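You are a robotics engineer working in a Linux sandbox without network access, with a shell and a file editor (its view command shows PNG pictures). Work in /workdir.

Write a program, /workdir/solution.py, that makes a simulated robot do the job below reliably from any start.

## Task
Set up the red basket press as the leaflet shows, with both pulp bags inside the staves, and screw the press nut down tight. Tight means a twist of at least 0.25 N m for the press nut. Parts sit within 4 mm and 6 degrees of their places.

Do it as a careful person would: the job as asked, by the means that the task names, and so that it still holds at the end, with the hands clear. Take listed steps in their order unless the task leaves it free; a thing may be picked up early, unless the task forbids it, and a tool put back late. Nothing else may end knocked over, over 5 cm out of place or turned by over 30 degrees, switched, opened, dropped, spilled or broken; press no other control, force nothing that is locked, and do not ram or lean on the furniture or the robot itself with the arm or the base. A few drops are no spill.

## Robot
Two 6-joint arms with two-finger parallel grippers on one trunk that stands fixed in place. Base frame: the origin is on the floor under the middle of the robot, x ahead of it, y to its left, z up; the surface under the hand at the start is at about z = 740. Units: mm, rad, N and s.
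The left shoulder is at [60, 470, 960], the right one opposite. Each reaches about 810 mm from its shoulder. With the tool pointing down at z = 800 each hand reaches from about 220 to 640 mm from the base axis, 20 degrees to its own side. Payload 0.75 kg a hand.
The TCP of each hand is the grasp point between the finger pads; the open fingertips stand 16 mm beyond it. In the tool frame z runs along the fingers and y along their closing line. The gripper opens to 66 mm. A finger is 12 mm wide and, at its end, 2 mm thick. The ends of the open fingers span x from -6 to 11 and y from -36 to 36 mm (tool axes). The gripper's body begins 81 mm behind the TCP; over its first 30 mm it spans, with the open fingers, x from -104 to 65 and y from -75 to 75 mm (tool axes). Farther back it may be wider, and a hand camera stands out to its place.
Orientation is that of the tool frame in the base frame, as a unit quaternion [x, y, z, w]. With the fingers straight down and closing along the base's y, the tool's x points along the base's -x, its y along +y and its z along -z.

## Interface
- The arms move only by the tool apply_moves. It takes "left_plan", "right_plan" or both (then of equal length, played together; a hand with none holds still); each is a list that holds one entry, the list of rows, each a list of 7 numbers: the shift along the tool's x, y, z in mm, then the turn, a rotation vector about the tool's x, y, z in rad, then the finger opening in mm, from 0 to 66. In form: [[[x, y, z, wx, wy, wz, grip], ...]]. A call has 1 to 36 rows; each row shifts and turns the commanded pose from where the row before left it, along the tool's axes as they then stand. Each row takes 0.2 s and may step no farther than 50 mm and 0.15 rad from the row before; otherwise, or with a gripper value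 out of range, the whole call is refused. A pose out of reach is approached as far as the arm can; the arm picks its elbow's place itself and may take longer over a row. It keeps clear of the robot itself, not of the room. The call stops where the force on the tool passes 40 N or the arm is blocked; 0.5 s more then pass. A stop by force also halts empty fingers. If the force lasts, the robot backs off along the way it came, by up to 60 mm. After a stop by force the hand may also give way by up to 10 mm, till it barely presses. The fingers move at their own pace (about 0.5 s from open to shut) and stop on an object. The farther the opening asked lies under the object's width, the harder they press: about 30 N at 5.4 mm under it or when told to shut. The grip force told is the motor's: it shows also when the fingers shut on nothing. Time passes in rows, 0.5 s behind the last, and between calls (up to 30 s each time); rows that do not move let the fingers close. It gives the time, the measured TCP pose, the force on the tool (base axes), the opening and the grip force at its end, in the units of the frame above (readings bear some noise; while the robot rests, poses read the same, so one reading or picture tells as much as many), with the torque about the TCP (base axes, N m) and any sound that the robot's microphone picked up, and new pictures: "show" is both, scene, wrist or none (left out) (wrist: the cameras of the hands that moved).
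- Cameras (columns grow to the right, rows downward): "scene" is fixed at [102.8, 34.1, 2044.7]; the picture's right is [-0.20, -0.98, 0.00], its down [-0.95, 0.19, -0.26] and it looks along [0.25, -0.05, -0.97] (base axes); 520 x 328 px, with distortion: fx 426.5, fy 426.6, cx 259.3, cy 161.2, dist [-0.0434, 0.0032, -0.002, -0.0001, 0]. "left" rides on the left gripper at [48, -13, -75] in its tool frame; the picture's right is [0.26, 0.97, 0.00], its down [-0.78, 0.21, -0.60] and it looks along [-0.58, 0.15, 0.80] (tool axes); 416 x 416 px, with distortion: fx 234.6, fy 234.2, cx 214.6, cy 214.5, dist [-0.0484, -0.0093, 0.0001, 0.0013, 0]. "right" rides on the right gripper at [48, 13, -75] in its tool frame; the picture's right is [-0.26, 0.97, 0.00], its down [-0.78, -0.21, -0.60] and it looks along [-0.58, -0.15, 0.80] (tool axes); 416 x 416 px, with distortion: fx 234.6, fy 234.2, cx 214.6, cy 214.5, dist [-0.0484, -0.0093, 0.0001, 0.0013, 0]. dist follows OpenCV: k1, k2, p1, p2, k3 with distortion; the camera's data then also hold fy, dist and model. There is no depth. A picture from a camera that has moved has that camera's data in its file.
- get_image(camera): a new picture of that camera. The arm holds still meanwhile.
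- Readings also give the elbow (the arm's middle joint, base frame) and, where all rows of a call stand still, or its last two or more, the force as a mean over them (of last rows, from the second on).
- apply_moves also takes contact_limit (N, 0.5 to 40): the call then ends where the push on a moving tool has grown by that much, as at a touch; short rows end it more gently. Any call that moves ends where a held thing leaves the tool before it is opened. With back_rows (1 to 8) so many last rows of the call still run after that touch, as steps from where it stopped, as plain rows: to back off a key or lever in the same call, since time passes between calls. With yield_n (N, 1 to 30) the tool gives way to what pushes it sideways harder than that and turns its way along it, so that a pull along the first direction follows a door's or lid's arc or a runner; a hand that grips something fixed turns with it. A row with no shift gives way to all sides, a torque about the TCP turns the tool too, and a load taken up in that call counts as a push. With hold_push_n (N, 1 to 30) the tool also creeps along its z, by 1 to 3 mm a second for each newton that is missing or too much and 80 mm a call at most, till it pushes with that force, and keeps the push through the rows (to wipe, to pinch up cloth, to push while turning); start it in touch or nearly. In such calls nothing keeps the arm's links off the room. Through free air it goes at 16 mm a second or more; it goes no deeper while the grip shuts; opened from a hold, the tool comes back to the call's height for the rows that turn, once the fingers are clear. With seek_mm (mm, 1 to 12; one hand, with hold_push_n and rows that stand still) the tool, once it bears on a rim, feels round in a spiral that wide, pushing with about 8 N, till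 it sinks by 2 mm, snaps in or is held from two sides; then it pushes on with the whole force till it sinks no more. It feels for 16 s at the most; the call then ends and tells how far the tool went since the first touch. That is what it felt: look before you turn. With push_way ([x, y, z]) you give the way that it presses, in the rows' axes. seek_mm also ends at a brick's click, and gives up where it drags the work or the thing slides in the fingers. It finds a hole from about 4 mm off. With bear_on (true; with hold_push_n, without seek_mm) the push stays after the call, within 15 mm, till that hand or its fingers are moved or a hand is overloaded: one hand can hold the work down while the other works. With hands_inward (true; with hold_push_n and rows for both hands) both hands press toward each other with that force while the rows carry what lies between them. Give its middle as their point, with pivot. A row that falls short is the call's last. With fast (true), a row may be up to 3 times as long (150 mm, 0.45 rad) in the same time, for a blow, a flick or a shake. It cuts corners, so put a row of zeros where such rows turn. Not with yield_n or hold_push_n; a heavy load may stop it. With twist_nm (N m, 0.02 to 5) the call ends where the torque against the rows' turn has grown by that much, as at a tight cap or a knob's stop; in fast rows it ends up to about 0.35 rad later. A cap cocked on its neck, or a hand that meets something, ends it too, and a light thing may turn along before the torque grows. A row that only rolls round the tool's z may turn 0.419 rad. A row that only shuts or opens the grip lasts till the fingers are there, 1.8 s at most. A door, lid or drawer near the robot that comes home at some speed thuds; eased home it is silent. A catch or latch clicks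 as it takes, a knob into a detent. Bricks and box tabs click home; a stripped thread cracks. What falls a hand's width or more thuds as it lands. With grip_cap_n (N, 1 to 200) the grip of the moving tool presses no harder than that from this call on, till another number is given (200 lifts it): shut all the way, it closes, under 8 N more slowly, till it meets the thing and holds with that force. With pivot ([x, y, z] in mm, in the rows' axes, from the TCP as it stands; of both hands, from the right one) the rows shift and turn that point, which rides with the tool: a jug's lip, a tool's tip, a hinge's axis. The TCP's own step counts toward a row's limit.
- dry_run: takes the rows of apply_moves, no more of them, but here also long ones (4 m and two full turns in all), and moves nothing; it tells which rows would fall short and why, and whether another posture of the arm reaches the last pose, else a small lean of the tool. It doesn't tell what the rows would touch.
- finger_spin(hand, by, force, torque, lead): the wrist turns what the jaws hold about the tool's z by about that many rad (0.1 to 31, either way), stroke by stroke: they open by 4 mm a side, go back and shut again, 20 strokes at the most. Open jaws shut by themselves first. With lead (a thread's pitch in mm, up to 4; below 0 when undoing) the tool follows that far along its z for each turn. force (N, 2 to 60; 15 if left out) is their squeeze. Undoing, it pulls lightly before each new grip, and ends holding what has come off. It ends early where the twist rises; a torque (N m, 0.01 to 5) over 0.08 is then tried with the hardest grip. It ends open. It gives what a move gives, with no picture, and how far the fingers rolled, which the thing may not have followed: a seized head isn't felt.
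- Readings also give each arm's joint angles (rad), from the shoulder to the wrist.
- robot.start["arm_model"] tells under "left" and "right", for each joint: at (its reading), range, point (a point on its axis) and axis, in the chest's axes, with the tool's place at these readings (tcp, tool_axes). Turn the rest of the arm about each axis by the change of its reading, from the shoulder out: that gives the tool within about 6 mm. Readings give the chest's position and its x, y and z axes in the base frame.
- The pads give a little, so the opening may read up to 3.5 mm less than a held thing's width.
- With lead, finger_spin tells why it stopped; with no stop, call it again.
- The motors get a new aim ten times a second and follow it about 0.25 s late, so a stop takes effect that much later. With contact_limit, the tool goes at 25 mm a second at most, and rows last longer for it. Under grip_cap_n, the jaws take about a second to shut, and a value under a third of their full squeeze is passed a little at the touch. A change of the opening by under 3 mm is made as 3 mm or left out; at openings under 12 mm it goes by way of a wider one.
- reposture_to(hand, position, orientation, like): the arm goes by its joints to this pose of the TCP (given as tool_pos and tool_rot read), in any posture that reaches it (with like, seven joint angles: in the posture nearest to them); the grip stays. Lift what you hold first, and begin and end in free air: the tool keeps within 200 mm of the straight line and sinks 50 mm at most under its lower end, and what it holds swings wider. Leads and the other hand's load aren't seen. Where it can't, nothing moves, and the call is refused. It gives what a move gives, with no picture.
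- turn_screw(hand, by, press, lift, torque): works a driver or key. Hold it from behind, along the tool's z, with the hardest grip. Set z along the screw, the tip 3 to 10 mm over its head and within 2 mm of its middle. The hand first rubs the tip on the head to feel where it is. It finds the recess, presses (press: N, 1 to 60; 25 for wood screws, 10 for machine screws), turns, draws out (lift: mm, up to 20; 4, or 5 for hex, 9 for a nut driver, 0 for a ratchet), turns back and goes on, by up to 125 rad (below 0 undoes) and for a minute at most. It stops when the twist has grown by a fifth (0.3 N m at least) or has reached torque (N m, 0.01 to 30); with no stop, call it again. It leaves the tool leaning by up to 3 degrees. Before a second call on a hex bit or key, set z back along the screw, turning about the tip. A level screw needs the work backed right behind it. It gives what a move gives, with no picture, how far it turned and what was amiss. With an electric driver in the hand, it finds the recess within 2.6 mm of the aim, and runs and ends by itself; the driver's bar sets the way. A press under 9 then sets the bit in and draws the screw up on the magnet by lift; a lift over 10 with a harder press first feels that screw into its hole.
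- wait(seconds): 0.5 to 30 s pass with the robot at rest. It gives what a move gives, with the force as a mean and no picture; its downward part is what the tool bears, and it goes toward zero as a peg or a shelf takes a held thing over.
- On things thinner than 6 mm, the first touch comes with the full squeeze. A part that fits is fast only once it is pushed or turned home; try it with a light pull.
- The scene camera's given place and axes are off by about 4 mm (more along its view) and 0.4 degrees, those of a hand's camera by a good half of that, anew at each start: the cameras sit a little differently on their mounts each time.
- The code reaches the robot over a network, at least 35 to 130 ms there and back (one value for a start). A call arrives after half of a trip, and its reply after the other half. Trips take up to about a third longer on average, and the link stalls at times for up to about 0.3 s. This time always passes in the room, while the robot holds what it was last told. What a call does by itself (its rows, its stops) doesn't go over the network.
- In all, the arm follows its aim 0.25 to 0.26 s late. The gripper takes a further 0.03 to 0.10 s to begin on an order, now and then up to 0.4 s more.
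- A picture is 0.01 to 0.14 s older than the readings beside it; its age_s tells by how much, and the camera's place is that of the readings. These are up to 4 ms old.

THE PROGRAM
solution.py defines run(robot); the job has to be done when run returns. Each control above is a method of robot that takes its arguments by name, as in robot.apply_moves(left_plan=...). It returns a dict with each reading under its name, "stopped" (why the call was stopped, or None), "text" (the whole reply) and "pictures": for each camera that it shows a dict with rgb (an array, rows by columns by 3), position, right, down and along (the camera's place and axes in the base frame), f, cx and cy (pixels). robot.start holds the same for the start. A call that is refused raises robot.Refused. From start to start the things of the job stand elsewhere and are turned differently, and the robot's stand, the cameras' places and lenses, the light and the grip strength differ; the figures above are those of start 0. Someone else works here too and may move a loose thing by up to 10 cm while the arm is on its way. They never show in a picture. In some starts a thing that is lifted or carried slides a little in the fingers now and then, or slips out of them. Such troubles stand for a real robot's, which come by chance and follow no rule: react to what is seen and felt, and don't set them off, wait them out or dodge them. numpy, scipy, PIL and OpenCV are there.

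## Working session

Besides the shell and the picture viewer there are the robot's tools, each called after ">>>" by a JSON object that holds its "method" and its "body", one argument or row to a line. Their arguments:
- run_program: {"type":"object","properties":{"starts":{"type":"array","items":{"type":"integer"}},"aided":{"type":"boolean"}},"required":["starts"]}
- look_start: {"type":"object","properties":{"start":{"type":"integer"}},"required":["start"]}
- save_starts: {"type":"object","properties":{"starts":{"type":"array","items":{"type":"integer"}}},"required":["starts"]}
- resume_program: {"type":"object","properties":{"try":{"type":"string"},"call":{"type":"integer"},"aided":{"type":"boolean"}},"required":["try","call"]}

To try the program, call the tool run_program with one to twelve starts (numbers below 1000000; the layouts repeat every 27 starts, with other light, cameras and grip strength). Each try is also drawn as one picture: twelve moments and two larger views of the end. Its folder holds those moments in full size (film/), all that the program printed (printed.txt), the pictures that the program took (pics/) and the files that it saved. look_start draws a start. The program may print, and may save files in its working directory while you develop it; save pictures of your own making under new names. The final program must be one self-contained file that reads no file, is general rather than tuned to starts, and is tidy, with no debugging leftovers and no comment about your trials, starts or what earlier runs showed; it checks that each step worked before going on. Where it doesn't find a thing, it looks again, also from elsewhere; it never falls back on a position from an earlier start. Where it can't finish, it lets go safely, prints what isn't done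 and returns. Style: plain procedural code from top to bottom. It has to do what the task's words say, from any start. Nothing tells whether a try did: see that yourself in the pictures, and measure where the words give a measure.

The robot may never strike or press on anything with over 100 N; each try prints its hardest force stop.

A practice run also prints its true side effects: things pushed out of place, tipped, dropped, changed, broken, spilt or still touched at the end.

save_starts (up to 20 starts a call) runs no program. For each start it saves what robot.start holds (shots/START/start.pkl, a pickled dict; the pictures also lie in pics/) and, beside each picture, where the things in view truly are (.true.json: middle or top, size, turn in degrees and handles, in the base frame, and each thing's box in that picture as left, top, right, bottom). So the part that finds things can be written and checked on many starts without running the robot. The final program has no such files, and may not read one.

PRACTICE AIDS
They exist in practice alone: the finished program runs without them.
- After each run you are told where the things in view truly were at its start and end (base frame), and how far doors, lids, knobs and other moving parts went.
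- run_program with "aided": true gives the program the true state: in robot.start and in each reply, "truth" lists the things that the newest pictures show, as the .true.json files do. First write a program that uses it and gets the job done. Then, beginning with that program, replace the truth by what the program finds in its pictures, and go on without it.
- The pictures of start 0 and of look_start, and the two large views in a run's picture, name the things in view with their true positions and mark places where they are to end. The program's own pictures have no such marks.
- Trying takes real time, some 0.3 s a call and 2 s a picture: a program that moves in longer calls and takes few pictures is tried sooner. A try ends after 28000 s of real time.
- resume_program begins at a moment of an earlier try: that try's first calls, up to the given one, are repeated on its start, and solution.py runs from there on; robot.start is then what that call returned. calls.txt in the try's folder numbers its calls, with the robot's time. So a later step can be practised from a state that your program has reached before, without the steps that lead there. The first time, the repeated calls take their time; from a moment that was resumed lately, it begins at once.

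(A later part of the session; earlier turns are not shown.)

```bash
cd /workdir && ls -la . dev dev/src && wc -l dev/src/*.py && cat dev/src/1_geometry.py dev/src/2_models.py
```

```text
.:
total 92
drwxr-xr-x  8 agent agent  4096 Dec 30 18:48 .
drwxr-xr-x 22 root  root   4096 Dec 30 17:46 ..
drwxr-xr-x  3 agent agent  4096 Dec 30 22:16 dev
drwxr-xr-x  2 agent agent  4096 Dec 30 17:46 pics
drwxr-xr-x 10 agent agent  4096 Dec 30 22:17 runs
drwxr-xr-x 42 agent agent  4096 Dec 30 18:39 shots
-rw-r--r--  1 agent agent 56215 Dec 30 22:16 solution.py
drwxr-xr-x  3 agent agent  4096 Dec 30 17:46 start0
drwxr-xr-x  2 agent agent  4096 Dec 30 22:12 tmp

dev:
total 124
drwxr-xr-x 3 agent agent 4096 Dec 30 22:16 .
drwxr-xr-x 8 agent agent 4096 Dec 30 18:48 ..
-rw-r--r-- 1 agent agent 4132 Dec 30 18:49 ba.py
-rw-r--r-- 1 agent agent  679 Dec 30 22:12 build.py
-rw-r--r-- 1 agent agent  631 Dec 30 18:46 crop.py
-rw-r--r-- 1 agent agent  939 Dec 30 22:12 dl.py
-rw-r--r-- 1 agent agent  549 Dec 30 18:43 e2.py
-rw-r--r-- 1 agent agent 1264 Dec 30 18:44 e3.py
-rw-r--r-- 1 agent agent 2102 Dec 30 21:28 e4.py
-rw-r--r-- 1 agent agent 2724 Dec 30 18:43 ex.py
-rw-r--r-- 1 agent agent 1112 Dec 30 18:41 k0.py
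-rw-r--r-- 1 agent agent  845 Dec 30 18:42 k1.py
-rw-r--r-- 1 agent agent 2995 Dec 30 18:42 kin.py
-rw-r--r-- 1 agent agent  593 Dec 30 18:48 lib.py
-rw-r--r-- 1 agent agent  342 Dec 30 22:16 m1.py
-rw-r--r-- 1 agent agent 7742 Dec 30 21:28 mesh.py
-rw-r--r-- 1 agent agent  733 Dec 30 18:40 mont.py
-rw-r--r-- 1 agent agent  841 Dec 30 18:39 mv.py
-rw-r--r-- 1 agent agent 3459 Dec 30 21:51 parts.py
drwxr-xr-x 2 agent agent 4096 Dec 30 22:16 src
-rw-r--r-- 1 agent agent  693 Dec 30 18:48 t1.py
-rw-r--r-- 1 agent agent 1336 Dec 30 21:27 t2.py
-rw-r--r-- 1 agent agent 1715 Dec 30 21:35 t3.py
-rw-r--r-- 1 agent agent 2514 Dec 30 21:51 t4.py
-rw-r--r-- 1 agent agent  633 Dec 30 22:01 t5.py
-rw-r--r-- 1 agent agent 1510 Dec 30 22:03 t6.py
-rw-r--r-- 1 agent agent 3101 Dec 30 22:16 trace.py
-rw-r--r-- 1 agent agent 1726 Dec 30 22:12 u1.py
-rw-r--r-- 1 agent agent 1290 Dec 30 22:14 u2.py

dev/src:
total 76
drwxr-xr-x 2 agent agent  4096 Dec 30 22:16 .
drwxr-xr-x 3 agent agent  4096 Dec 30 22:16 ..
-rw-r--r-- 1 agent agent  4423 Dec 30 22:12 1_geometry.py
-rw-r--r-- 1 agent agent 10116 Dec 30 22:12 2_models.py
-rw-r--r-- 1 agent agent 16347 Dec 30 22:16 3_vision.py
-rw-r--r-- 1 agent agent  7254 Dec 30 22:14 4_search.py
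-rw-r--r-- 1 agent agent 12568 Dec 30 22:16 5_motion.py
-rw-r--r-- 1 agent agent  1886 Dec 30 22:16 6_survey.py
-rw-r--r-- 1 agent agent   174 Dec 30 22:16 9_run.py
  134 dev/src/1_geometry.py
  192 dev/src/2_models.py
  352 dev/src/3_vision.py
  129 dev/src/4_search.py
  260 dev/src/5_motion.py
   48 dev/src/6_survey.py
    7 dev/src/9_run.py
 1122 total
"""Sets up the basket press: bags, staves, hoop, plate, block, washer and nut.

Every part has a mesh. The meshes are fitted to the edges in the pictures, and one Kalman filter keeps
the poses of the parts together with the errors of the arms and of the cameras. Grips and paths are
chosen against that model, and each step is checked by sight or touch before the next one begins.
Units: mm, rad, N. Poses are 4 x 4 matrices; twists are (shift, turn) in the moving frame.
"""
import cv2
import numpy as np
from scipy.spatial.transform import Rotation

PI = np.pi
DEG = PI / 180
TABLE = 740.0
HANDS = ('left', 'right')
OTHER = {'left': 'right', 'right': 'left'}
RANDOM = np.random.default_rng(0)
norm = np.linalg.norm


# ---------------------------------------------------------------- poses

def shift(x=0.0, y=0.0, z=0.0):
    p = np.stack(np.broadcast_arrays(x, y, z), -1)
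    T = np.tile(np.eye(4), p.shape[:-1] + (1, 1))
    T[..., :3, 3] = p
    return T


def spin(axis, angle):
    """A turn about 'x', 'y' or 'z'."""
    i, j = {'x': (1, 2), 'y': (2, 0), 'z': (0, 1)}[axis]
    T = np.tile(np.eye(4), np.shape(angle) + (1, 1))
    T[..., i, i] = T[..., j, j] = np.cos(angle)
    T[..., j, i] = np.sin(angle)
    T[..., i, j] = -np.sin(angle)
    return T


def pose(rotation, position):
    T = np.eye(4)
    T[:3, :3], T[:3, 3] = rotation, position
    return T


def inverse(T):
    return np.linalg.inv(T)


def apply(T, points):
    """Points (n x 3) moved by one pose, or by each of many."""
    return np.asarray(points, float) @ np.swapaxes(T[..., :3, :3], -1, -2) + (T[:3, 3] if T.ndim == 2 else T[..., None, :3, 3])


def from_twist(v):
    return pose(Rotation.from_rotvec(v[3:]).as_matrix(), v[:3])


def to_twist(T):
    return np.r_[T[:3, 3], Rotation.from_matrix(T[:3, :3]).as_rotvec()]


def adjoint(T):
    R = T[:3, :3]
    return np.block([[R, np.cross(T[:3, 3], R.T).T], [np.zeros((3, 3)), R]])


def unit(v):
    return v / (norm(v, axis=-1, keepdims=True) + 1e-12)


def yaw_of(T):
    return np.arctan2(T[1, 0], T[0, 0])


def wrap(angle, period=2 * PI):
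    return (angle + period / 2) % period - period / 2


def pointing(heading, tilt):
    """The tool pointing down, its fingers leaning by tilt toward heading and closing across it."""
    return spin('z', heading) @ spin('y', PI - np.asarray(tilt))


def combinations(*values):
    return [a.ravel() for a in np.meshgrid(*values, indexing='ij')]


# ---------------------------------------------------------------- the arms

SHOULDER = {'left': np.array([60.0, 470, 960]), 'right': np.array([60.0, -470, 960])}
AXES = 'zyyzyz'
LINKS = np.array([[0, 0, 0], [59.55, 0, 300], [0, 0, 200], [0, 0, 100], [0, 0, 104.75], [0, 0, 95.0]])
UPPER_ARM, FOREARM, WRIST = np.hypot(59.55, 300), 300.0, 199.75
CROOK = np.arctan2(59.55, 300)
LOWEST = np.array([-2.9, -1.5, CROOK + 0.2, -2.6, 0.2, -2.93])
HIGHEST = np.array([2.9, 1.17, 2.75, 2.6, 2.1, 2.93])


def link_poses(hand, q):
    """The frames of the six joints and of the TCP."""
    T, frames = shift(*SHOULDER[hand]), []
    for j in range(6):
        frames.append(T @ spin(AXES[j], q[..., j]))
        T = frames[-1] @ shift(*LINKS[j])
    return frames + [T]


def forward(hand, q):
    return link_poses(hand, q)[-1]


def jacobian(hand, q):
    """The TCP's twist for a turn of each joint."""
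    frames = link_poses(hand, q)
    back = inverse(frames[-1])
    return np.stack([adjoint(back @ F)[:, 3 + 'xyz'.index(a)] for F, a in zip(frames, AXES)], 1)


def solve_joints(hand, T):
    """Joint angles for TCP poses, with the wrist bent downward; out of reach the elbow is straight."""
    w = T[..., :3, 3] - WRIST * T[..., :3, 2] - SHOULDER[hand]
    waist = np.arctan2(w[..., 1], w[..., 0])
    bend = np.arccos(np.clip(((w * w).sum(-1) - UPPER_ARM ** 2 - FOREARM ** 2) / (2 * UPPER_ARM * FOREARM), -1, 1))
    shoulder = (np.arctan2(np.hypot(w[..., 0], w[..., 1]), w[..., 2]) - CROOK
                - np.arctan2(FOREARM * np.sin(bend), UPPER_ARM + FOREARM * np.cos(bend)))
    M = spin('y', -shoulder - bend - CROOK) @ spin('z', -waist) @ T
    return np.stack([waist, shoulder, bend + CROOK, np.arctan2(M[..., 1, 2], M[..., 0, 2]),
                     np.arccos(np.clip(M[..., 2, 2], -1, 1)), np.arctan2(M[..., 2, 1], -M[..., 2, 0])], -1)


def joint_room(q):
    """How far the joints stay inside their usable ranges."""
    return np.minimum(q - LOWEST, HIGHEST - q).min(-1)


# ---------------------------------------------------------------- meshes

def loft(loops):
    """Quads between closed loops that run anticlockwise, up the outside and in over the top."""
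    a = np.array(loops, float)
    b = np.roll(a, -1, 1)
    return np.stack([a[:-1], b[:-1], b[1:], a[1:]], 2).reshape(-1, 4, 3)


def level(outline, z):
    return np.c_[outline, np.full(len(outline), z)]


def circle(r, n, phase=0.0):
    a = np.arange(n) * 2 * PI / n + phase
    return r * np.c_[np.cos(a), np.sin(a)]


def rectangle(x0, x1, y0, y1):
    return np.array([[x1, y1], [x0, y1], [x0, y0], [x1, y0]], float)


def lathe(profile, n=32, phase=0.0):
    return loft([level(circle(r, n, phase), z) for r, z in profile])


def prism(outline, z0, z1):
    middle = outline * 0 + outline.mean(0)
    return loft([level(middle, z0), level(outline, z0), level(outline, z1), level(middle, z1)])


def box(x0, x1, y0, y1, z0, z1):
    return prism(rectangle(x0, x1, y0, y1), z0, z1)


def around(quads, n):
    return np.concatenate([apply(spin('z', 2 * PI * i / n), quads) for i in range(n)])


def normals(quads):
    return unit(np.cross(quads[:, 2] - quads[:, 0], quads[:, 3] - quads[:, 1]))


def mesh(*pieces):
    """Faces and edges from pieces: (quads, colour, how far their edges are trusted)."""
    quads = np.concatenate([p[0] for p in pieces])
    colour = np.concatenate([np.tile(np.array(p[1], float), (len(p[0]), 1)) for p in pieces])
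    trust = np.concatenate([np.full(len(p[0]), p[2]) for p in pieces])
    shared = {}
    for face, corners in enumerate(np.round(quads + 1e-4, 2)):
        for k in range(4):
            a, b = tuple(corners[k]), tuple(corners[(k + 1) % 4])
            if a != b:
                shared.setdefault((min(a, b), max(a, b)), []).append(face)
    ends = np.array(list(shared))
    faces = np.array([(f[0], f[-1]) for f in shared.values()])
    sides = normals(quads)[faces]
    flat = np.where(faces[:, 0] == faces[:, 1], 0, (sides[:, 0] * sides[:, 1]).sum(1))
    keep = (flat < 0.9999) & (trust[faces].max(1) > 0)
    return dict(quads=quads, colour=colour, ends=ends[keep], sides=sides[keep], sharp=flat[keep] < 0.75,
                trust=trust[faces].max(1)[keep])


def merged(placed):
    """One mesh from (mesh, pose) pairs."""
    moved = [dict(m, quads=apply(T, m['quads']), ends=apply(T, m['ends']), sides=m['sides'] @ T[:3, :3].T) for m, T in placed]
    return {key: np.concatenate([m[key] for m in moved]) for key in moved[0]}


def slab(x0, x1, y0, y1, z0, z1, inner=-1e3, outer=1e3, lean=0.0):
    """A solid for clearance checks: a box, cut to the ring between two radii and leant about y."""
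    return np.array([x0, y0, z0]), np.array([x1, y1, z1]), inner, outer, lean


def ring(inner, outer, z0, z1):
    return slab(-1e3, 1e3, -1e3, 1e3, z0, z1, inner or -1e3, outer)


def surface_points(quads, spacing):
    """Points on the quads, about that far apart."""
    points = []
    for a, b, c, d in quads:
        u, v = combinations(*[np.linspace(0, 1, int(max(norm(p - q), norm(r - s)) / spacing * 1.5) + 2)
                              for p, q, r, s in ((a, b, d, c), (a, d, b, c))])
        points.append(np.c_[(1 - u) * (1 - v), u * (1 - v), u * v, (1 - u) * v] @ np.array([a, b, c, d]))
    points = np.concatenate(points)
    points = points[np.argsort(-norm(points - points.mean(0), axis=1))]
    return points[np.unique(np.round(points / spacing), axis=0, return_index=True)[1]]


# ---------------------------------------------------------------- the parts of the press

WOOD, RED, OAK, PINE = (150, 118, 85), (185, 72, 62), (205, 140, 60), (225, 175, 115)
IRON, WALNUT, BRASS, CLOTH = (75, 70, 72), (105, 62, 42), (225, 165, 45), (225, 205, 160)
WHITE, BLACK, HOLE = (235, 228, 222), (42, 42, 50), (45, 15, 10)
FLOOR, RIM, SOCKET_RADIUS, SPINDLE_TOP = 30.0, 56.0, 56.3, 190.0
STAVE_LENGTH, BAG_HEIGHT, LEAFLET_LEAN = 110.0, 70.0, 0.497
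RACK_SLOTS = shift(*combinations(66 * np.arange(-1.5, 2), 50.0 * np.arange(-1, 2), [8.0]))


def base_mesh():
    corner, t = 1 / np.cos(PI / 12), np.tan(PI / 12)
    cell = np.array([[65.4, 65.4 * t], [47.7, 47.7 * t], [47.7, -47.7 * t], [65.4, -65.4 * t]])
    socket = rectangle(SOCKET_RADIUS - 5.45, SOCKET_RADIUS + 5.45, -11.1, 11.1)
    return mesh((lathe([(95.8, 28.5), (95.8, 45.3), (92.7, 45.3), (92.7, FLOOR)], 48), RED, 1),
                (lathe([(92.7, FLOOR), (0, FLOOR)], 48), (150, 75, 72), 0),
                (lathe([(65.4 * corner, FLOOR), (65.4 * corner, RIM)], 12, PI / 12), RED, 1),
                (lathe([(47.7 * corner, RIM), (47.7 * corner, FLOOR)], 12, PI / 12), RED, 1),
                (around(loft([level(cell, RIM), level(socket, RIM)]), 12), RED, 1),
                (around(loft([level(socket, RIM), level(socket, FLOOR)]), 12), HOLE, 1),
                (box(-4.4, 4.4, -47.7, 47.7, FLOOR, 42), RED, 0.3),
                (lathe([(5.9, 42), (5.9, SPINDLE_TOP), (0, SPINDLE_TOP)], 24), WHITE, 0.5),
                (around(lathe([(6, 4), (6, 7), (0, 7)], 6) + [117, 0, 0], 3), WHITE, 0.1),
                (around(lathe([(14, 0), (14, 4), (0, 4)], 8) + [117, 0, 0], 3), (120, 50, 48), 0))


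def bag_mesh():
    a = np.linspace(-1, 1, 17) * np.arccos(8.2 / 45.2)
    return mesh((prism(45.2 * np.c_[np.cos(a), np.sin(a)] - [26.7, 0], 0, BAG_HEIGHT) + [26.7, 0, 0], CLOTH, 0.5))


def nut_mesh():
    ball = lathe([(6.8 * np.sin(t), -6.8 * np.cos(t)) for t in np.linspace(0, PI, 7)], 12) + [23.5, 0, 0]
    neck = apply(spin('y', PI / 2), lathe([(5, 13), (5, 23.5)], 10))
    return mesh((lathe([(6.5, 0), (14, 0), (14, 22), (6.5, 22)], 24), RED, 1), (lathe([(6.5, 22), (6.5, 0)], 24), HOLE, 1),
                (around(np.concatenate([ball, neck]) + [0, 0, 13.7], 4), (165, 55, 45), 1))


def bore(r, height, colour):
    return lathe([(r, height), (r, 0)], 24), colour, 1


# For each kind: its mesh, its solids, its colour and the turn about z that leaves it the same (0: any).
KINDS = {
    'base': (base_mesh(), [ring(0, 96, 0, FLOOR), ring(92, 96, 0, 46), ring(47.5, 67, 0, RIM), ring(0, 6, 0, SPINDLE_TOP),
                           slab(-4.5, 4.5, -48, 48, 0, 42), ring(0, 131, 0, 9), slab(-120, -90, -6, 6, 20, 40)], RED, 2 * PI),
    'bag': (bag_mesh(), [slab(8.2, 46, -46, 46, 0, BAG_HEIGHT, outer=45.2)], CLOTH, 2 * PI),
    'stave': (mesh((box(-5, 5, -10.5, 10.5, 0, STAVE_LENGTH), OAK, 1)), [slab(-5, 5, -10.5, 10.5, 0, STAVE_LENGTH)], OAK, PI),
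    'hoop': (mesh((lathe([(68, 0), (68, 22), (53.6, 22), (53.6, 19)], 48), IRON, 1),
                  (lathe([(53.6, 19), (64, 19), (64, 0), (68, 0)], 48), (40, 38, 40), 0)),
             [ring(64, 68, 0, 22), ring(53.6, 68, 19, 22)], IRON, 0),
    'plate': (mesh((lathe([(6.7, 0), (45, 0), (45, 14), (20, 14), (20, 50), (6.7, 50)], 36), PINE, 1), bore(6.7, 50, (70, 40, 15))),
              [ring(0, 45, 0, 14), ring(0, 20, 0, 50)], PINE, 0),
    'block': (mesh((box(-18, 18, -44, 44, 0, 24), (125, 78, 58), 1), (lathe([(6.8, 24.05), (0, 24.05)], 20), HOLE, 1)),
              [slab(-18, 18, -44, 44, 0, 24)], (125, 78, 58), PI),
    'washer': (mesh((lathe([(6.5, 0), (17, 0), (17, 6), (6.5, 6)]), BRASS, 1), bore(6.5, 6, (80, 50, 10))),
               [ring(0, 17, 0, 6)], BRASS, 0),
    'stand': (mesh((box(-20, 20, -20, 20, 0, 6), WALNUT, 1), (lathe([(9, 6), (9, 16), (0, 16)], 12), WALNUT, 0)),
              [ring(0, 28, 0, 6), ring(0, 9, 0, 16)], WALNUT, PI / 2),
    'nut': (nut_mesh(), [ring(0, 14, 0, 22), slab(-30.3, 30.3, -6.8, 6.8, 7, 20.5), slab(-6.8, 6.8, -30.3, 30.3, 7, 20.5)],
            RED, PI / 2),
    'rack': (mesh((box(-114.5, 114.5, -77.5, 77.5, 0, 8), WALNUT, 0.2),
                  *[(box(x - 15.5, x + 15.5, -77.5, 77.5, 8, 30), WALNUT, 0.2) for x in 66 * np.arange(-1.5, 2)]),
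             [slab(-115, 115, -78, 78, 0, 30)], WALNUT, PI),
    'leaflet': (mesh((apply(spin('y', LEAFLET_LEAN), box(0, 2, -210, 210, 0, 304)), WHITE, 0.3)),
                [slab(0, 6, -212, 212, 0, 306, lean=LEAFLET_LEAN), slab(0, 185, -212, 212, 0, 4)], WHITE, 2 * PI),
}
KINDS = {kind: dict(zip(('mesh', 'solids', 'colour', 'period'), entry)) for kind, entry in KINDS.items()}
for entry in KINDS.values():
    corners = entry['mesh']['quads'].reshape(-1, 3)
    entry['middle'] = (corners.min(0) + corners.max(0)) / 2
    entry['radius'] = norm(corners - entry['middle'], axis=1).max()


# ---------------------------------------------------------------- the shape of the hands

# Cross-sections of a finger: z, x from, x to, and y from, y to beyond half the opening.
FINGER = np.array([[-81, -20, 20, 7, 30], [-60, -18, 26, 7, 27], [-51, -17, 31, 6, 27], [-43, -15, 29, 5.5, 26],
                   [-39, -14, 24, 5, 24], [-8, -6, 17, 2, 11], [16, 2.5, 12, 0, 2.5]])
FINGER_POINTS = surface_points(loft([level(rectangle(*s[1:]), s[0]) for s in FINGER[4:]]), 6)
FINGER_ROOTS = np.array([[x, 17, z, 12] for x, z in ((-6, -48), (6, -48), (19, -50), (-8, -70), (10, -70))])
HAND_BALLS = np.array([[x, y, -97, 19] for x in (-14, 8) for y in np.linspace(-58, 58, 6)]
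                      + [[-50, 0, -110, 20], [-80, -9, -112, 26], [-80, 9, -112, 26], [0, 0, -135, 38], [0, 0, -170, 34],
                         [0, 0, -200, 34], [30, 0, -100, 14]], float)
CAMERA_BALL = {'left': [53, -14, -83, 17], 'right': [53, 14, -83, 17]}


def hand_balls(hand, gap):
    """Balls (x, y, z, radius) that cover the hand, in the tool frame."""
    finger = np.r_[np.c_[FINGER_POINTS, np.zeros(len(FINGER_POINTS))], FINGER_ROOTS] + [0, gap / 2, 0, 0]
    return np.r_[finger, finger * [1, -1, 1, 1], HAND_BALLS, [CAMERA_BALL[hand]]]


def hand_quads(gap):
    """What a hand hides from a camera, a little oversize."""
    sections = FINGER + [0, -1.2, 1.2, -1.2, 1.2] + np.r_[np.zeros((6, 5)), [[1.5, 0, 0, 0, 0]]]
    fingers = [loft([level(rectangle(x0, x1, *sorted((side * (gap / 2 + y0), side * (gap / 2 + y1)))), z)
                     for z, x0, x1, y0, y1 in sections]) for side in (1, -1)]
    return np.concatenate(fingers + [box(-32, 26, -75, 75, -113, -82), box(-104, -32, -24, 24, -135, -88),
                                     box(-30, 30, -35, 35, -215, -113), box(26, 66, -28, 28, -110, -84)])
```

```bash
cd /workdir && cat dev/src/3_vision.py dev/src/4_search.py
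```

```text
# ---------------------------------------------------------------- what is believed, and how firmly

# A thing (or camera) has a pose in its parent's frame and six places in the covariance. An arm has twelve:
# the fixed offsets of its joint readings, and a slack that changes as it moves.
THINGS, ARMS, NOW = {}, {}, {}
JOINT_OFFSETS = np.array([1.2, 0.7, 0.7, 3.5, 2, 3.5]) * DEG
JOINT_SLACK = np.array([1, 1, 1.5, 3, 3, 3]) * 1e-3


def frame(name):
    """The pose of a hand, camera or thing, and how its twist depends on the filter's errors."""
    J = np.zeros((6, len(NOW['cov'])))
    if name == 'table':
        return np.eye(4), J
    if name in ARMS:
        arm = ARMS[name]
        q = arm['q'] + arm['offset'] + arm['slack']
        J[:, arm['at']] = np.tile(jacobian(name, q), 2)
        return forward(name, q), J
    thing = THINGS[name]
    T, J = frame(thing['parent'])
    J = adjoint(inverse(thing['T'])) @ J
    J[:, thing['at']] += np.eye(6)
    return T @ thing['T'], J


def where(name):
    if name == 'table':
        return np.eye(4)
    if name in ARMS:
        return forward(name, ARMS[name]['q'] + ARMS[name]['offset'] + ARMS[name]['slack'])
    return where(THINGS[name]['parent']) @ THINGS[name]['T']


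def new_places(sd):
    n = len(NOW['cov'])
    NOW['cov'] = np.pad(NOW['cov'], (0, len(sd)))
    NOW['cov'][n:, n:] = np.diag(np.square(sd))
    return slice(n, n + len(sd))


def spread(sd, about=np.eye(4)):
    """The covariance of a thing's twist, from deviations along the axes of a frame on it."""
    A = adjoint(about) * sd
    return A @ A.T


def put(name, parent, T, cov):
    """Believes afresh that the thing has this pose in its parent's frame."""
    if name not in THINGS:
        THINGS[name] = dict(kind=name.split()[0], at=new_places(np.zeros(6)))
    at = THINGS[name]['at']
    THINGS[name].update(parent=parent, T=T, lost=False)
    NOW['cov'][at, :] = NOW['cov'][:, at] = 0
    NOW['cov'][at, at] = cov


def loosen(name, cov):
    at = THINGS[name]['at']
    NOW['cov'][at, at] += cov


def relative(name, to):
    """The pose of a thing in another frame, and how it depends on the filter's errors."""
    (T, J), (To, Jo) = frame(name), frame(to)
    T = inverse(To) @ T
    return T, J - adjoint(inverse(T)) @ Jo


def correct(H, information, pull, noise):
    """The Kalman step for evidence on the twist H x, given as information and gradient."""
    PH = NOW['cov'] @ H.T
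    gain = inverse(np.eye(6) + information @ (H @ PH + noise))
    x = PH @ gain @ pull
    cov = NOW['cov'] - PH @ gain @ information @ PH.T
    NOW['cov'] = (cov + cov.T) / 2
    for arm in ARMS.values():
        arm['offset'] = arm['offset'] + x[arm['at']][:6]
        arm['slack'] = arm['slack'] + x[arm['at']][6:]
    for thing in THINGS.values():
        thing['T'] = thing['T'] @ from_twist(x[thing['at']])


def note_readings(reply):
    """Takes in the readings of a reply; the slack is forgotten as far as the arm has moved."""
    NOW['reply'] = reply
    for hand, arm in ARMS.items():
        q = solve_joints(hand, pose(Rotation.from_quat(reply[hand + '_tool_rot']).as_matrix(), reply[hand + '_tool_pos']))
        kept = np.exp(-np.abs(q - arm['q']).max() / 0.6)
        at = slice(arm['at'].start + 6, arm['at'].stop)
        NOW['cov'][at, :] *= kept
        NOW['cov'][:, at] *= kept
        NOW['cov'][at, at] += np.diag(JOINT_SLACK ** 2 * (1 - kept ** 2))
        arm.update(q=q, slack=arm['slack'] * kept, gap=reply[hand + '_finger_gap'])


def camera_pose(picture):
    u, _, v = np.linalg.svd(np.array([picture['right'], picture['down'], picture['along']]).T)
    return pose(u @ v, picture['position'])


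def begin_beliefs(start):
    THINGS.clear()
    NOW.update(cov=np.zeros((0, 0)), lens={})
    for hand in HANDS:
        ARMS[hand] = dict(at=new_places(np.r_[JOINT_OFFSETS, JOINT_SLACK]), q=np.zeros(6), offset=np.zeros(6), slack=np.zeros(6))
    note_readings(start)
    for name, picture in start['pictures'].items():
        parent = name if name in HANDS else 'table'
        sd = [2.5, 2.5, 4.5, 0.005, 0.005, 0.005] if name in HANDS else [4, 4, 8, 0.007, 0.007, 0.007]
        put('camera ' + name, parent, inverse(where(parent)) @ camera_pose(picture), spread(sd))
        NOW['lens'][name] = dict(picture, rgb=None, size=picture['rgb'].shape[1::-1])


def parts(but=()):
    return [name for name, thing in THINGS.items() if thing['kind'] in KINDS and not thing['lost'] and name not in but]


def kind_of(name):
    return KINDS[name.split()[0]]


def children(name):
    return [child for child in parts() if THINGS[child]['parent'] == name]


def middle_of(name):
    return apply(where(name), kind_of(name)['middle'])


# ---------------------------------------------------------------- pictures and what they should show

def view_of(name, picture):
    """A picture with the camera's pose and the arms as they stand now."""
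    rgb = picture['rgb'].astype(np.float32)
    return dict(picture, name=name, rgb=rgb, size=rgb.shape[1::-1], camera=where('camera ' + name), arms=arm_quads(),
                linear=cv2.GaussianBlur(((rgb + 8) / 263) ** 2.2, (0, 0), 0.5))


def pixels(lens, X):
    """Where points in the camera's frame show in its picture."""
    k1, k2, p1, p2, k3 = lens['dist']
    x, y = X[..., 0] / np.maximum(X[..., 2], 1), X[..., 1] / np.maximum(X[..., 2], 1)
    r2 = np.minimum(x * x + y * y, 2.2)
    g = 1 + r2 * (k1 + r2 * (k2 + r2 * k3))
    return np.stack([lens['f'] * (x * g + 2 * p1 * x * y + p2 * (r2 + 2 * x * x)) + lens['cx'],
                     lens['fy'] * (y * g + p1 * (r2 + 2 * y * y) + 2 * p2 * x * y) + lens['cy']], -1)


def in_picture(lens, uv, border=3):
    return (uv > border).all(-1) & (uv < np.array(lens['size']) - 1 - border).all(-1)


def arm_quads(hands=HANDS):
    quads = []
    for hand in hands:
        arm = ARMS[hand]
        frames = link_poses(hand, arm['q'] + arm['offset'])
        quads += [apply(where(hand), hand_quads(arm['gap'])), apply(frames[0], box(-50, 50, -55, 55, -130, 30)),
                  apply(frames[1], box(-25, 60, -45, 45, -20, 325)), apply(frames[2], box(-30, 30, -45, 45, -25, 310))]
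    return np.concatenate(quads)


def backdrop(view, but=()):
    """Faces and colours of the arms and of all known parts."""
    shapes = [(apply(where(name), kind_of(name)['mesh']['quads']), kind_of(name)['mesh']['colour']) for name in parts(but)]
    return [np.concatenate(a) for a in zip((view['arms'], np.tile(BLACK, (len(view['arms']), 1))), *shapes)]


def cast(eye, rays, quads, colours):
    """The distance and the colour that each ray meets."""
    V = quads - eye
    N = normals(quads)
    offset = (N * V[:, 0]).sum(1)
    axis = unit(rays.mean(0))
    centre = V.mean(1)
    width = np.arcsin(np.minimum(norm(V - centre[:, None], axis=2).max(1) / norm(centre, axis=1), 1))
    near = np.arccos(np.clip(unit(centre) @ axis, -1, 1)) < np.arccos(min((rays @ axis).min(), 1)) + width * (1 + (width > 1.5))
    facing = np.flatnonzero((offset < 0) & near)
    distance = np.where(rays[:, 2] < -1e-3, (TABLE - eye[2]) / np.minimum(rays[:, 2], -1e-3), 5e3)
    face = np.full(len(rays), -1)
    walls, r = np.cross(np.roll(V[facing], -1, 1), V[facing]).astype(np.float32), rays.astype(np.float32)
    i, j = np.nonzero((r @ walls[:, 0].T >= 0) & (r @ walls[:, 2].T >= 0))
    hit = ((r[i] * walls[j, 1]).sum(1) >= 0) & ((r[i] * walls[j, 3]).sum(1) >= 0)
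    i, j = i[hit], facing[j[hit]]
    far = offset[j] / np.minimum((rays[i] * N[j]).sum(1), -1e-9)
    order = np.argsort(-far)
    order = order[far[order] < distance[i[order]]]
    distance[i[order]], face[i[order]] = far[order], j[order]
    return distance, np.where(face[:, None] < 0, WOOD, colours[face] * (0.66 + 0.34 * N[face, 2:]))


def edge_samples(lens, shape, T, others, most=500, border=3):
    """Points on the edges of a mesh that the camera should see, with the step of colour across each."""
    eye = lens['camera'][:3, 3]
    local_eye = apply(inverse(T), eye)
    a, b = shape['ends'][:, 0], shape['ends'][:, 1]
    front = ((local_eye - a)[:, None] * shape['sides']).sum(2) > 0
    sight = (a + b) / 2 - local_eye
    length = norm(np.cross(b - a, unit(sight)), axis=1) / norm(sight, axis=1) * lens['f']
    length *= np.where(shape['sharp'], front.any(1), front[:, 0] != front[:, 1])
    count = np.diff(np.r_[0, np.floor(np.cumsum(length) / max(2.5, length.sum() / most) + 0.5)]).astype(int)
    e = np.repeat(np.arange(len(a)), count)
    t = (np.arange(len(e)) - np.repeat(np.cumsum(count) - count, count) + 0.5) / count[e]
    points = a[e] + (b - a)[e] * t[:, None]
    seen = inverse(lens['camera']) @ T
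    uv = pixels(lens, apply(seen, points))
    ok = in_picture(lens, uv, border) & (apply(seen, points)[:, 2] > 10)
    if ok.sum() < 6:
        return None
    e, points, uv = e[ok], points[ok], uv[ok]
    along = unit(b - a)[e]
    across = unit(pixels(lens, apply(seen, points + 0.2 * along)) - uv)[:, ::-1] * [-1, 1]
    side = unit(np.cross(points - local_eye, along))
    side *= np.sign(((pixels(lens, apply(seen, points + 0.2 * side)) - uv) * across).sum(1))[:, None]
    rays = np.concatenate([unit(points - local_eye) + side * k / lens['f'] for k in (-0.15, 0.15, -1.3, 1.3)]) @ T[:3, :3].T
    met, colour = cast(eye, unit(rays), np.r_[others[0], apply(T, shape['quads'])], np.r_[others[1], shape['colour']])
    met, colour = met.reshape(4, -1), np.log(colour.reshape(4, -1, 3) + 20)
    step = colour[3] - colour[2]
    ok = ((met[:2].min(0) > norm(points - local_eye, axis=1) * 0.996 - 2.5) & (norm(step, axis=1) > 0.12)
          & (norm(colour[1] - colour[0] - step, axis=1) < 0.4))
    if ok.sum() < 6:
        return None
    points, uv = points[ok], uv[ok]
    moves = np.r_[np.eye(3)[:, None] + 0 * points, np.cross(np.eye(3)[:, None], points)]
    motion = np.moveaxis(pixels(lens, apply(seen, points + 1e-4 * moves)) - uv, 0, 2) / 1e-4
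    return dict(points=points, uv=uv, across=across[ok], step=unit(step[ok]), trust=shape['trust'][e[ok]], motion=motion,
                share=ok.sum() / count.sum())


def edge_peaks(view, samples, reach):
    """Offsets and strengths of the strongest edges across each sample."""
    offsets = np.arange(-reach - 0.5, reach + 0.51, 0.5)
    across = samples['across']
    profile = 0
    for k in (-1, 0, 1):
        at = ((samples['uv'] + k * across[:, ::-1] * [1, -1])[:, None] + offsets[:, None] * across[:, None]).astype(np.float32)
        profile = profile + cv2.remap(view['linear'], at[..., 0], at[..., 1], cv2.INTER_CUBIC, borderMode=cv2.BORDER_REPLICATE) / 3
    mean = profile.mean(1, keepdims=True) + 0.02
    slope = (profile[:, 2:] - profile[:, :-2]) / mean / 2.2
    strength = np.maximum((slope * samples['step'][:, None]).sum(2), 0.3 * norm(slope, axis=2))
    gain = (mean / (cv2.blur(profile, (9, 1))[:, 2:-2] + 0.02)).mean(2)
    a, b, c = strength[:, :-2], strength[:, 1:-1], strength[:, 2:]
    height = np.where((b >= a) & (b > c), b, 0) * gain
    best = np.arange(len(b))[:, None], np.argsort(-height, 1)[:, :4]
    return offsets[2:-2][best[1]] + 0.25 * (a - c)[best] / np.minimum((a - 2 * b + c)[best], -1e-9) * (height[best] > 0), height[best]


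def gradients(view, blur):
    """The relative change of each colour along the columns and rows, with a blank border of 80 px."""
    if blur not in view:
        soft = cv2.GaussianBlur(view['rgb'], (0, 0), blur)
        g = np.stack(np.gradient(soft, axis=(1, 0)), 2) / (cv2.GaussianBlur(soft, (0, 0), 2) + 20)[:, :, None]
        view[blur] = np.pad(g.reshape(g.shape[:2] + (6,)) * np.float32(blur / 0.12), ((80, 80), (80, 80), (0, 0)))
    return view[blur]


def edge_filters(samples, keep):
    return (samples['across'][keep][:, :, None] * samples['step'][keep][:, None]).reshape(-1, 6).astype(np.float32)


def coarse_twist(view, samples, cov):
    """The likeliest twist within the prior, by drawing ever closer round the best draws."""
    keep = slice(None, None, len(samples['uv']) // 150 + 1)
    motion, filters, trust = samples['motion'][keep], edge_filters(samples, keep), samples['trust'][keep]
    values, vectors = np.linalg.eigh(cov)
    root = vectors * np.sqrt(np.maximum(values, 0))
    motion = (motion @ root).astype(np.float32)
    reach = np.sqrt((motion ** 2).sum((1, 2)).mean())
    draws = RANDOM.normal(size=(int(np.clip(150 * reach, 300, 4000)), 6)) * 1.3
    width = min(reach / 3, 4.0)
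    while True:
        G = gradients(view, 2.0 if width > 2 else 1.2)
        at = np.rint(samples['uv'][keep][..., None] + motion @ draws.T.astype(np.float32) + 80).astype(int)
        response = G[np.clip(at[:, 1], 0, G.shape[0] - 1), np.clip(at[:, 0], 0, G.shape[1] - 1)] @ filters[:, :, None]
        score = trust @ np.tanh(np.maximum(response[..., 0], 0)) / trust.sum() - 0.004 * (draws ** 2).sum(1)
        best = draws[np.argsort(-score)[:12]]
        if width < 0.7:
            return root @ best[0]
        flat = motion.reshape(-1, 6)
        steps = np.linalg.cholesky(inverse(flat.T @ flat / len(motion) / (0.6 * width) ** 2 + 2 * np.eye(6)))
        draws = np.r_[best, np.repeat(best, 40, 0) + RANDOM.normal(size=(480, 6)) @ steps.T]
        width *= 0.65


def fit_edges(view, shape, T, cov, others):
    """Fits a mesh to the picture near the pose T. Gives the twist, the evidence and the match (0 to 1)."""
    samples = edge_samples(view, shape, T, others)
    if samples is None:
        return None
    x = np.zeros(6)
    if np.einsum('nij,jk,nik->n', samples['motion'], cov, samples['motion']).mean() > 1.5 ** 2:
        x = coarse_twist(view, samples, cov)
    for reach, widths in ((5, (2, 1.5, 1.2, 1)), (3, (1, 0.8, 0.7, 0.7))):
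        samples = edge_samples(view, shape, T @ from_twist(x), others, 900)
        if samples is None:
            return None
        offsets, heights = edge_peaks(view, samples, reach)
        J = np.einsum('ni,nij->nj', samples['across'], samples['motion'])
        offsets = offsets + (J @ x)[:, None]
        merit = heights ** 2 / (heights ** 2 + 0.12 ** 2) * np.sqrt(heights / (heights.max(1, keepdims=True) + 1e-9))
        for width in widths:
            like = merit * np.exp(-0.5 * ((offsets - (J @ x)[:, None]) / width) ** 2)
            total = like.sum(1)
            found = total / (total + 0.15)
            weight = found * samples['trust'] / width ** 2 / 3
            information, pull = J.T @ (J * weight[:, None]), J.T @ (weight * (like * offsets).sum(1) / (total + 1e-12))
            scaled = np.linalg.solve(np.eye(6) + information @ cov, pull)
            x = cov @ scaled
    return dict(twist=x, information=information, pull=pull, match=np.average(found, weights=samples['trust']),
                surprise=x @ scaled, count=len(found), share=samples['share'], uv=samples['uv'])


def shape_of(name):
    """The mesh to look for, and the parts in it: the rack is seen together with its staves."""
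    if name != 'rack':
        return kind_of(name)['mesh'], [name]
    staves = [THINGS[s]['T'] for s in children(name)] if name in THINGS else RACK_SLOTS
    return merged([(KINDS['rack']['mesh'], np.eye(4))] + [(KINDS['stave']['mesh'], T) for T in staves]), [name] + children(name)


def measure(view, name, doubt=0.0):
    """Fits a known part in a picture, allowing it this much further covariance, and changes no belief."""
    camera = 'camera ' + view['name']
    H = relative(name, camera)[1]
    shape, members = shape_of(name)
    noise = spread([0.1, 0.1, 0.1, 0.001, 0.001, 0.001])
    view.update(camera=where(camera), arms=arm_quads())
    fit = fit_edges(view, shape, where(name), H @ NOW['cov'] @ H.T + noise + doubt, backdrop(view, members))
    if fit is not None:
        fit.update(name=name, H=H, doubt=doubt, noise=noise + np.diag((0.04 * fit['twist']) ** 2))
    trace_fit(view, name, fit)  #D
    return fit


def convincing(fit, match=0.55):
    return fit is not None and fit['count'] >= 20 and fit['match'] > match + 0.1 * (fit['count'] < 40) and fit['surprise'] < 30


def accept(fit):
    loosen(fit['name'], fit['doubt'])
    correct(fit['H'], fit['information'], fit['pull'], fit['noise'])


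def observe(view, name, doubt=0.0):
    """Updates the beliefs from the part's edges, if they are where they should be."""
    fit = measure(view, name, doubt)
    if convincing(fit):
        accept(fit)
    return convincing(fit)


# ---------------------------------------------------------------- finding a part from scratch

WORKSPACE = (245, 790, -530, 450)
ON_TABLE = np.array([1, 1, 0.02, 2e-4, 2e-4, 0])
UPRIGHT = {'washer': shift(z=17)}
NOTHING = [np.zeros((0, 4, 3)), np.zeros((0, 3))]


def tones(rgb):
    """Brightness and two colour ratios, each scaled by how much it may vary on one material."""
    r, g, b = np.moveaxis(np.log(np.asarray(rgb, np.float32) + 12), -1, 0)
    return np.stack([g / 0.5, (r - g) / 0.16, (g - b) / 0.2], -1)


def balanced_tones(view):
    """The picture's tones, shifted so that the table has its usual ones."""
    if 'tones' not in view:
        x, y = combinations(np.arange(280, 700, 8.0), np.arange(-500, 500, 8.0))
        uv = pixels(view, apply(inverse(view['camera']), np.c_[x, y, np.full(len(x), TABLE)]))
        u, v = uv[in_picture(view, uv)].astype(int).T
        seen = tones(view['rgb'])
        table = seen[v, u]
        table = table[np.abs(table - tones(WOOD))[:, 1:].max(1) < 1.6]
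        view['tones'] = seen + (tones(WOOD) - np.median(table, 0) if len(table) > 50 else 0)
    return view['tones']


def colour_share(view, shape, T, others):
    """How well the pixels that the mesh would cover have its colours (0 to 1)."""
    eye = view['camera'][:3, 3]
    quads = apply(T, shape['quads'])
    area = norm(np.cross(quads[:, 2] - quads[:, 0], quads[:, 3] - quads[:, 1]), axis=1)
    area *= np.maximum((unit(eye - quads.mean(1)) * normals(quads)).sum(1), 0)
    face = RANDOM.choice(len(quads), 200, p=area / area.sum())
    points = np.einsum('nk,nkj->nj', RANDOM.dirichlet(np.ones(4), 200), quads[face])
    uv = pixels(view, apply(inverse(view['camera']), points))
    met, colour = cast(eye, unit(points - eye), np.r_[others[0], quads], np.r_[others[1], shape['colour']])
    ok = in_picture(view, uv) & (met > norm(points - eye, axis=1) - 1)
    u, v = np.rint(uv[ok]).astype(int).T
    return np.exp(-0.25 * ((balanced_tones(view)[v, u] - tones(colour[ok])) ** 2).sum(1)).mean() if ok.sum() > 10 else 0.0


def edge_maps(view):
    """For each of 12 directions, how much the picture has an edge across it there or close by."""
    if 'maps' not in view:
        G = gradients(view, 0.9)[79:-79, 79:-79]
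        maps = [norm(G[..., :3] * np.cos(a) + G[..., 3:] * np.sin(a), axis=2) for a in np.arange(12) * PI / 12]
        maps = [np.tanh(1.5 * np.maximum(m - 1.3 * maps[k - 6], 0)).astype(np.float32) for k, m in enumerate(maps)]
        view['maps'] = np.array([cv2.blur(cv2.dilate(m, np.ones((2, 2))), (2, 2), anchor=(0, 0)) for m in maps])
    return view['maps']


def covered(view, quads):
    """The pixels that these faces cover."""
    X = apply(inverse(view['camera']), quads)
    X = X[(X[..., 2].min(1) > 4) & ((normals(X) * X[:, 0]).sum(1) < 0)]
    mask = np.zeros(view['size'][::-1], np.uint8)
    for quad in np.clip(pixels(view, X), -3e3, 3e3).astype(np.int32):
        cv2.fillConvexPoly(mask, quad, 1)
    return mask


def likely_poses(view, name, rest, area, count):
    """Poses on the table at which the part's edges would lie best on those of the picture."""
    kind, (shape, members) = kind_of(name), shape_of(name)
    hidden = np.pad(cv2.dilate(covered(view, backdrop(view, members + ['stand'])[0]), np.ones((3, 3))), 1, constant_values=1)
    maps = np.where(hidden, np.float32(0.15), edge_maps(view))
    period = kind['period'] if rest[2, 2] > 0.9 else 2 * PI
    yaws = {'base': [0], 'leaflet': [-0.26, 0.26], 'rack': [-0.52, 0, 0.52]}.get(name, np.arange(0, period or 0.1, PI / 6))
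    middle = apply(rest, kind['middle']) * [1, 1, 0]
    centred = shift(*-middle) @ rest
    centre = [(area[0] + area[1]) / 2, (area[2] + area[3]) / 2, TABLE]
    step = np.clip(1.5 * min(norm(centre - view['camera'][:3, 3]), 1.3 * (view['camera'][2, 3] - TABLE)) / view['f'], 2, 5)
    turns = int(np.ceil(0.25 * kind['radius'] / step)) if period else 1
    xs, ys = [np.linspace(a, b, 2 * int(np.ceil((b - a) / step / 30)) + 1) for a, b in (area[:2], area[2:])]
    dx, dy, turn = combinations(*[np.arange(a[0] - a[1], a[1] - a[0], step) for a in (xs, ys)], ((np.arange(turns) + 0.5) / turns - 0.5) * PI / 6)
    moves = np.c_[dx, dy, 0 * dx, 0 * dx, 0 * dx, turn].T.astype(np.float32)
    found = []
    for x, y, yaw in zip(*combinations(xs[1::2], ys[1::2], yaws)):
        T = shift(x, y, TABLE)
        samples = edge_samples(view, shape, T @ spin('z', yaw) @ centred, NOTHING, 60 if kind['radius'] < 60 else 200, border=-60)
        if samples is None:
            continue
        motion = samples['motion'] @ adjoint(inverse(spin('z', yaw) @ centred))
        at = (samples['uv'][..., None].astype(np.float32) + 1.5 + motion.astype(np.float32) @ moves).astype(np.int32)
        across = np.rint(np.arctan2(samples['across'][:, 1], samples['across'][:, 0]) * 12 / PI).astype(int) % 12
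        score = samples['trust'] @ maps[across[:, None], np.clip(at[:, 1], 0, maps.shape[1] - 1), np.clip(at[:, 0], 0, maps.shape[2] - 1)]
        for _ in range(2):
            k = score.argmax()
            found.append((score[k] / samples['trust'].sum(), x + dx[k], y + dy[k], yaw + turn[k]))
            score[np.hypot(dx - dx[k], dy - dy[k]) < 25] = 0
    chosen = []
    for entry in sorted(found, reverse=True):
        if len(chosen) < count and sum(np.hypot(entry[1] - c[1], entry[2] - c[2]) < 25 for c in chosen) < 2:
            chosen.append(entry)
    return [shift(x, y, TABLE) @ spin('z', yaw) @ centred for _, x, y, yaw in chosen]


def table_spread(name, T, sd, turn):
    """The covariance of a part that can only slide and turn on the table."""
    about = inverse(T) @ shift(*apply(T, kind_of(name)['middle']))
    return spread(ON_TABLE * sd + [0, 0, 0, 0, 0, turn * (kind_of(name)['period'] > 0)], about)


def search(views, name, area=WORKSPACE, rests=None, count=8):
    """The place in the area that the pictures together favour for the part: (merit, pose), or (0, None)."""
    shape, members = shape_of(name)
    others = [backdrop(view, members + ['stand']) for view in views]
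    best = 0, None
    for first in views:
        for T in [T for rest in rests or [UPRIGHT.get(name, np.eye(4))] for T in likely_poses(first, name, rest, area, count)]:
            if clearance(apply(T, [kind_of(name)['middle']]), members + ['stand'])[0] < 2:
                continue
            merits, weights = [0], [0.25]
            for view, rest_of_scene in sorted(zip(views, others), key=lambda pair: pair[0] is not first):
                fit = fit_edges(view, shape, T, table_spread(name, T, 3.5, 0.06), rest_of_scene)
                if fit is not None:
                    fitted = T @ from_twist(fit['twist'])
                    merits.append((fit['match'] - 0.35) * colour_share(view, shape, fitted, rest_of_scene) ** 0.5)
                    weights.append(np.sqrt(min(fit['count'], 120) / 60) * min(1, fit['share'] / 0.4))
                    T = fitted if view is first else T
                    trace_search(view, name, fitted, fit, merits[-1])  #D
                if view is first and merits[-1] < 0.08:
                    break
            if np.average(merits, weights=weights) > best[0]:
                best = np.average(merits, weights=weights), T
    return best
```

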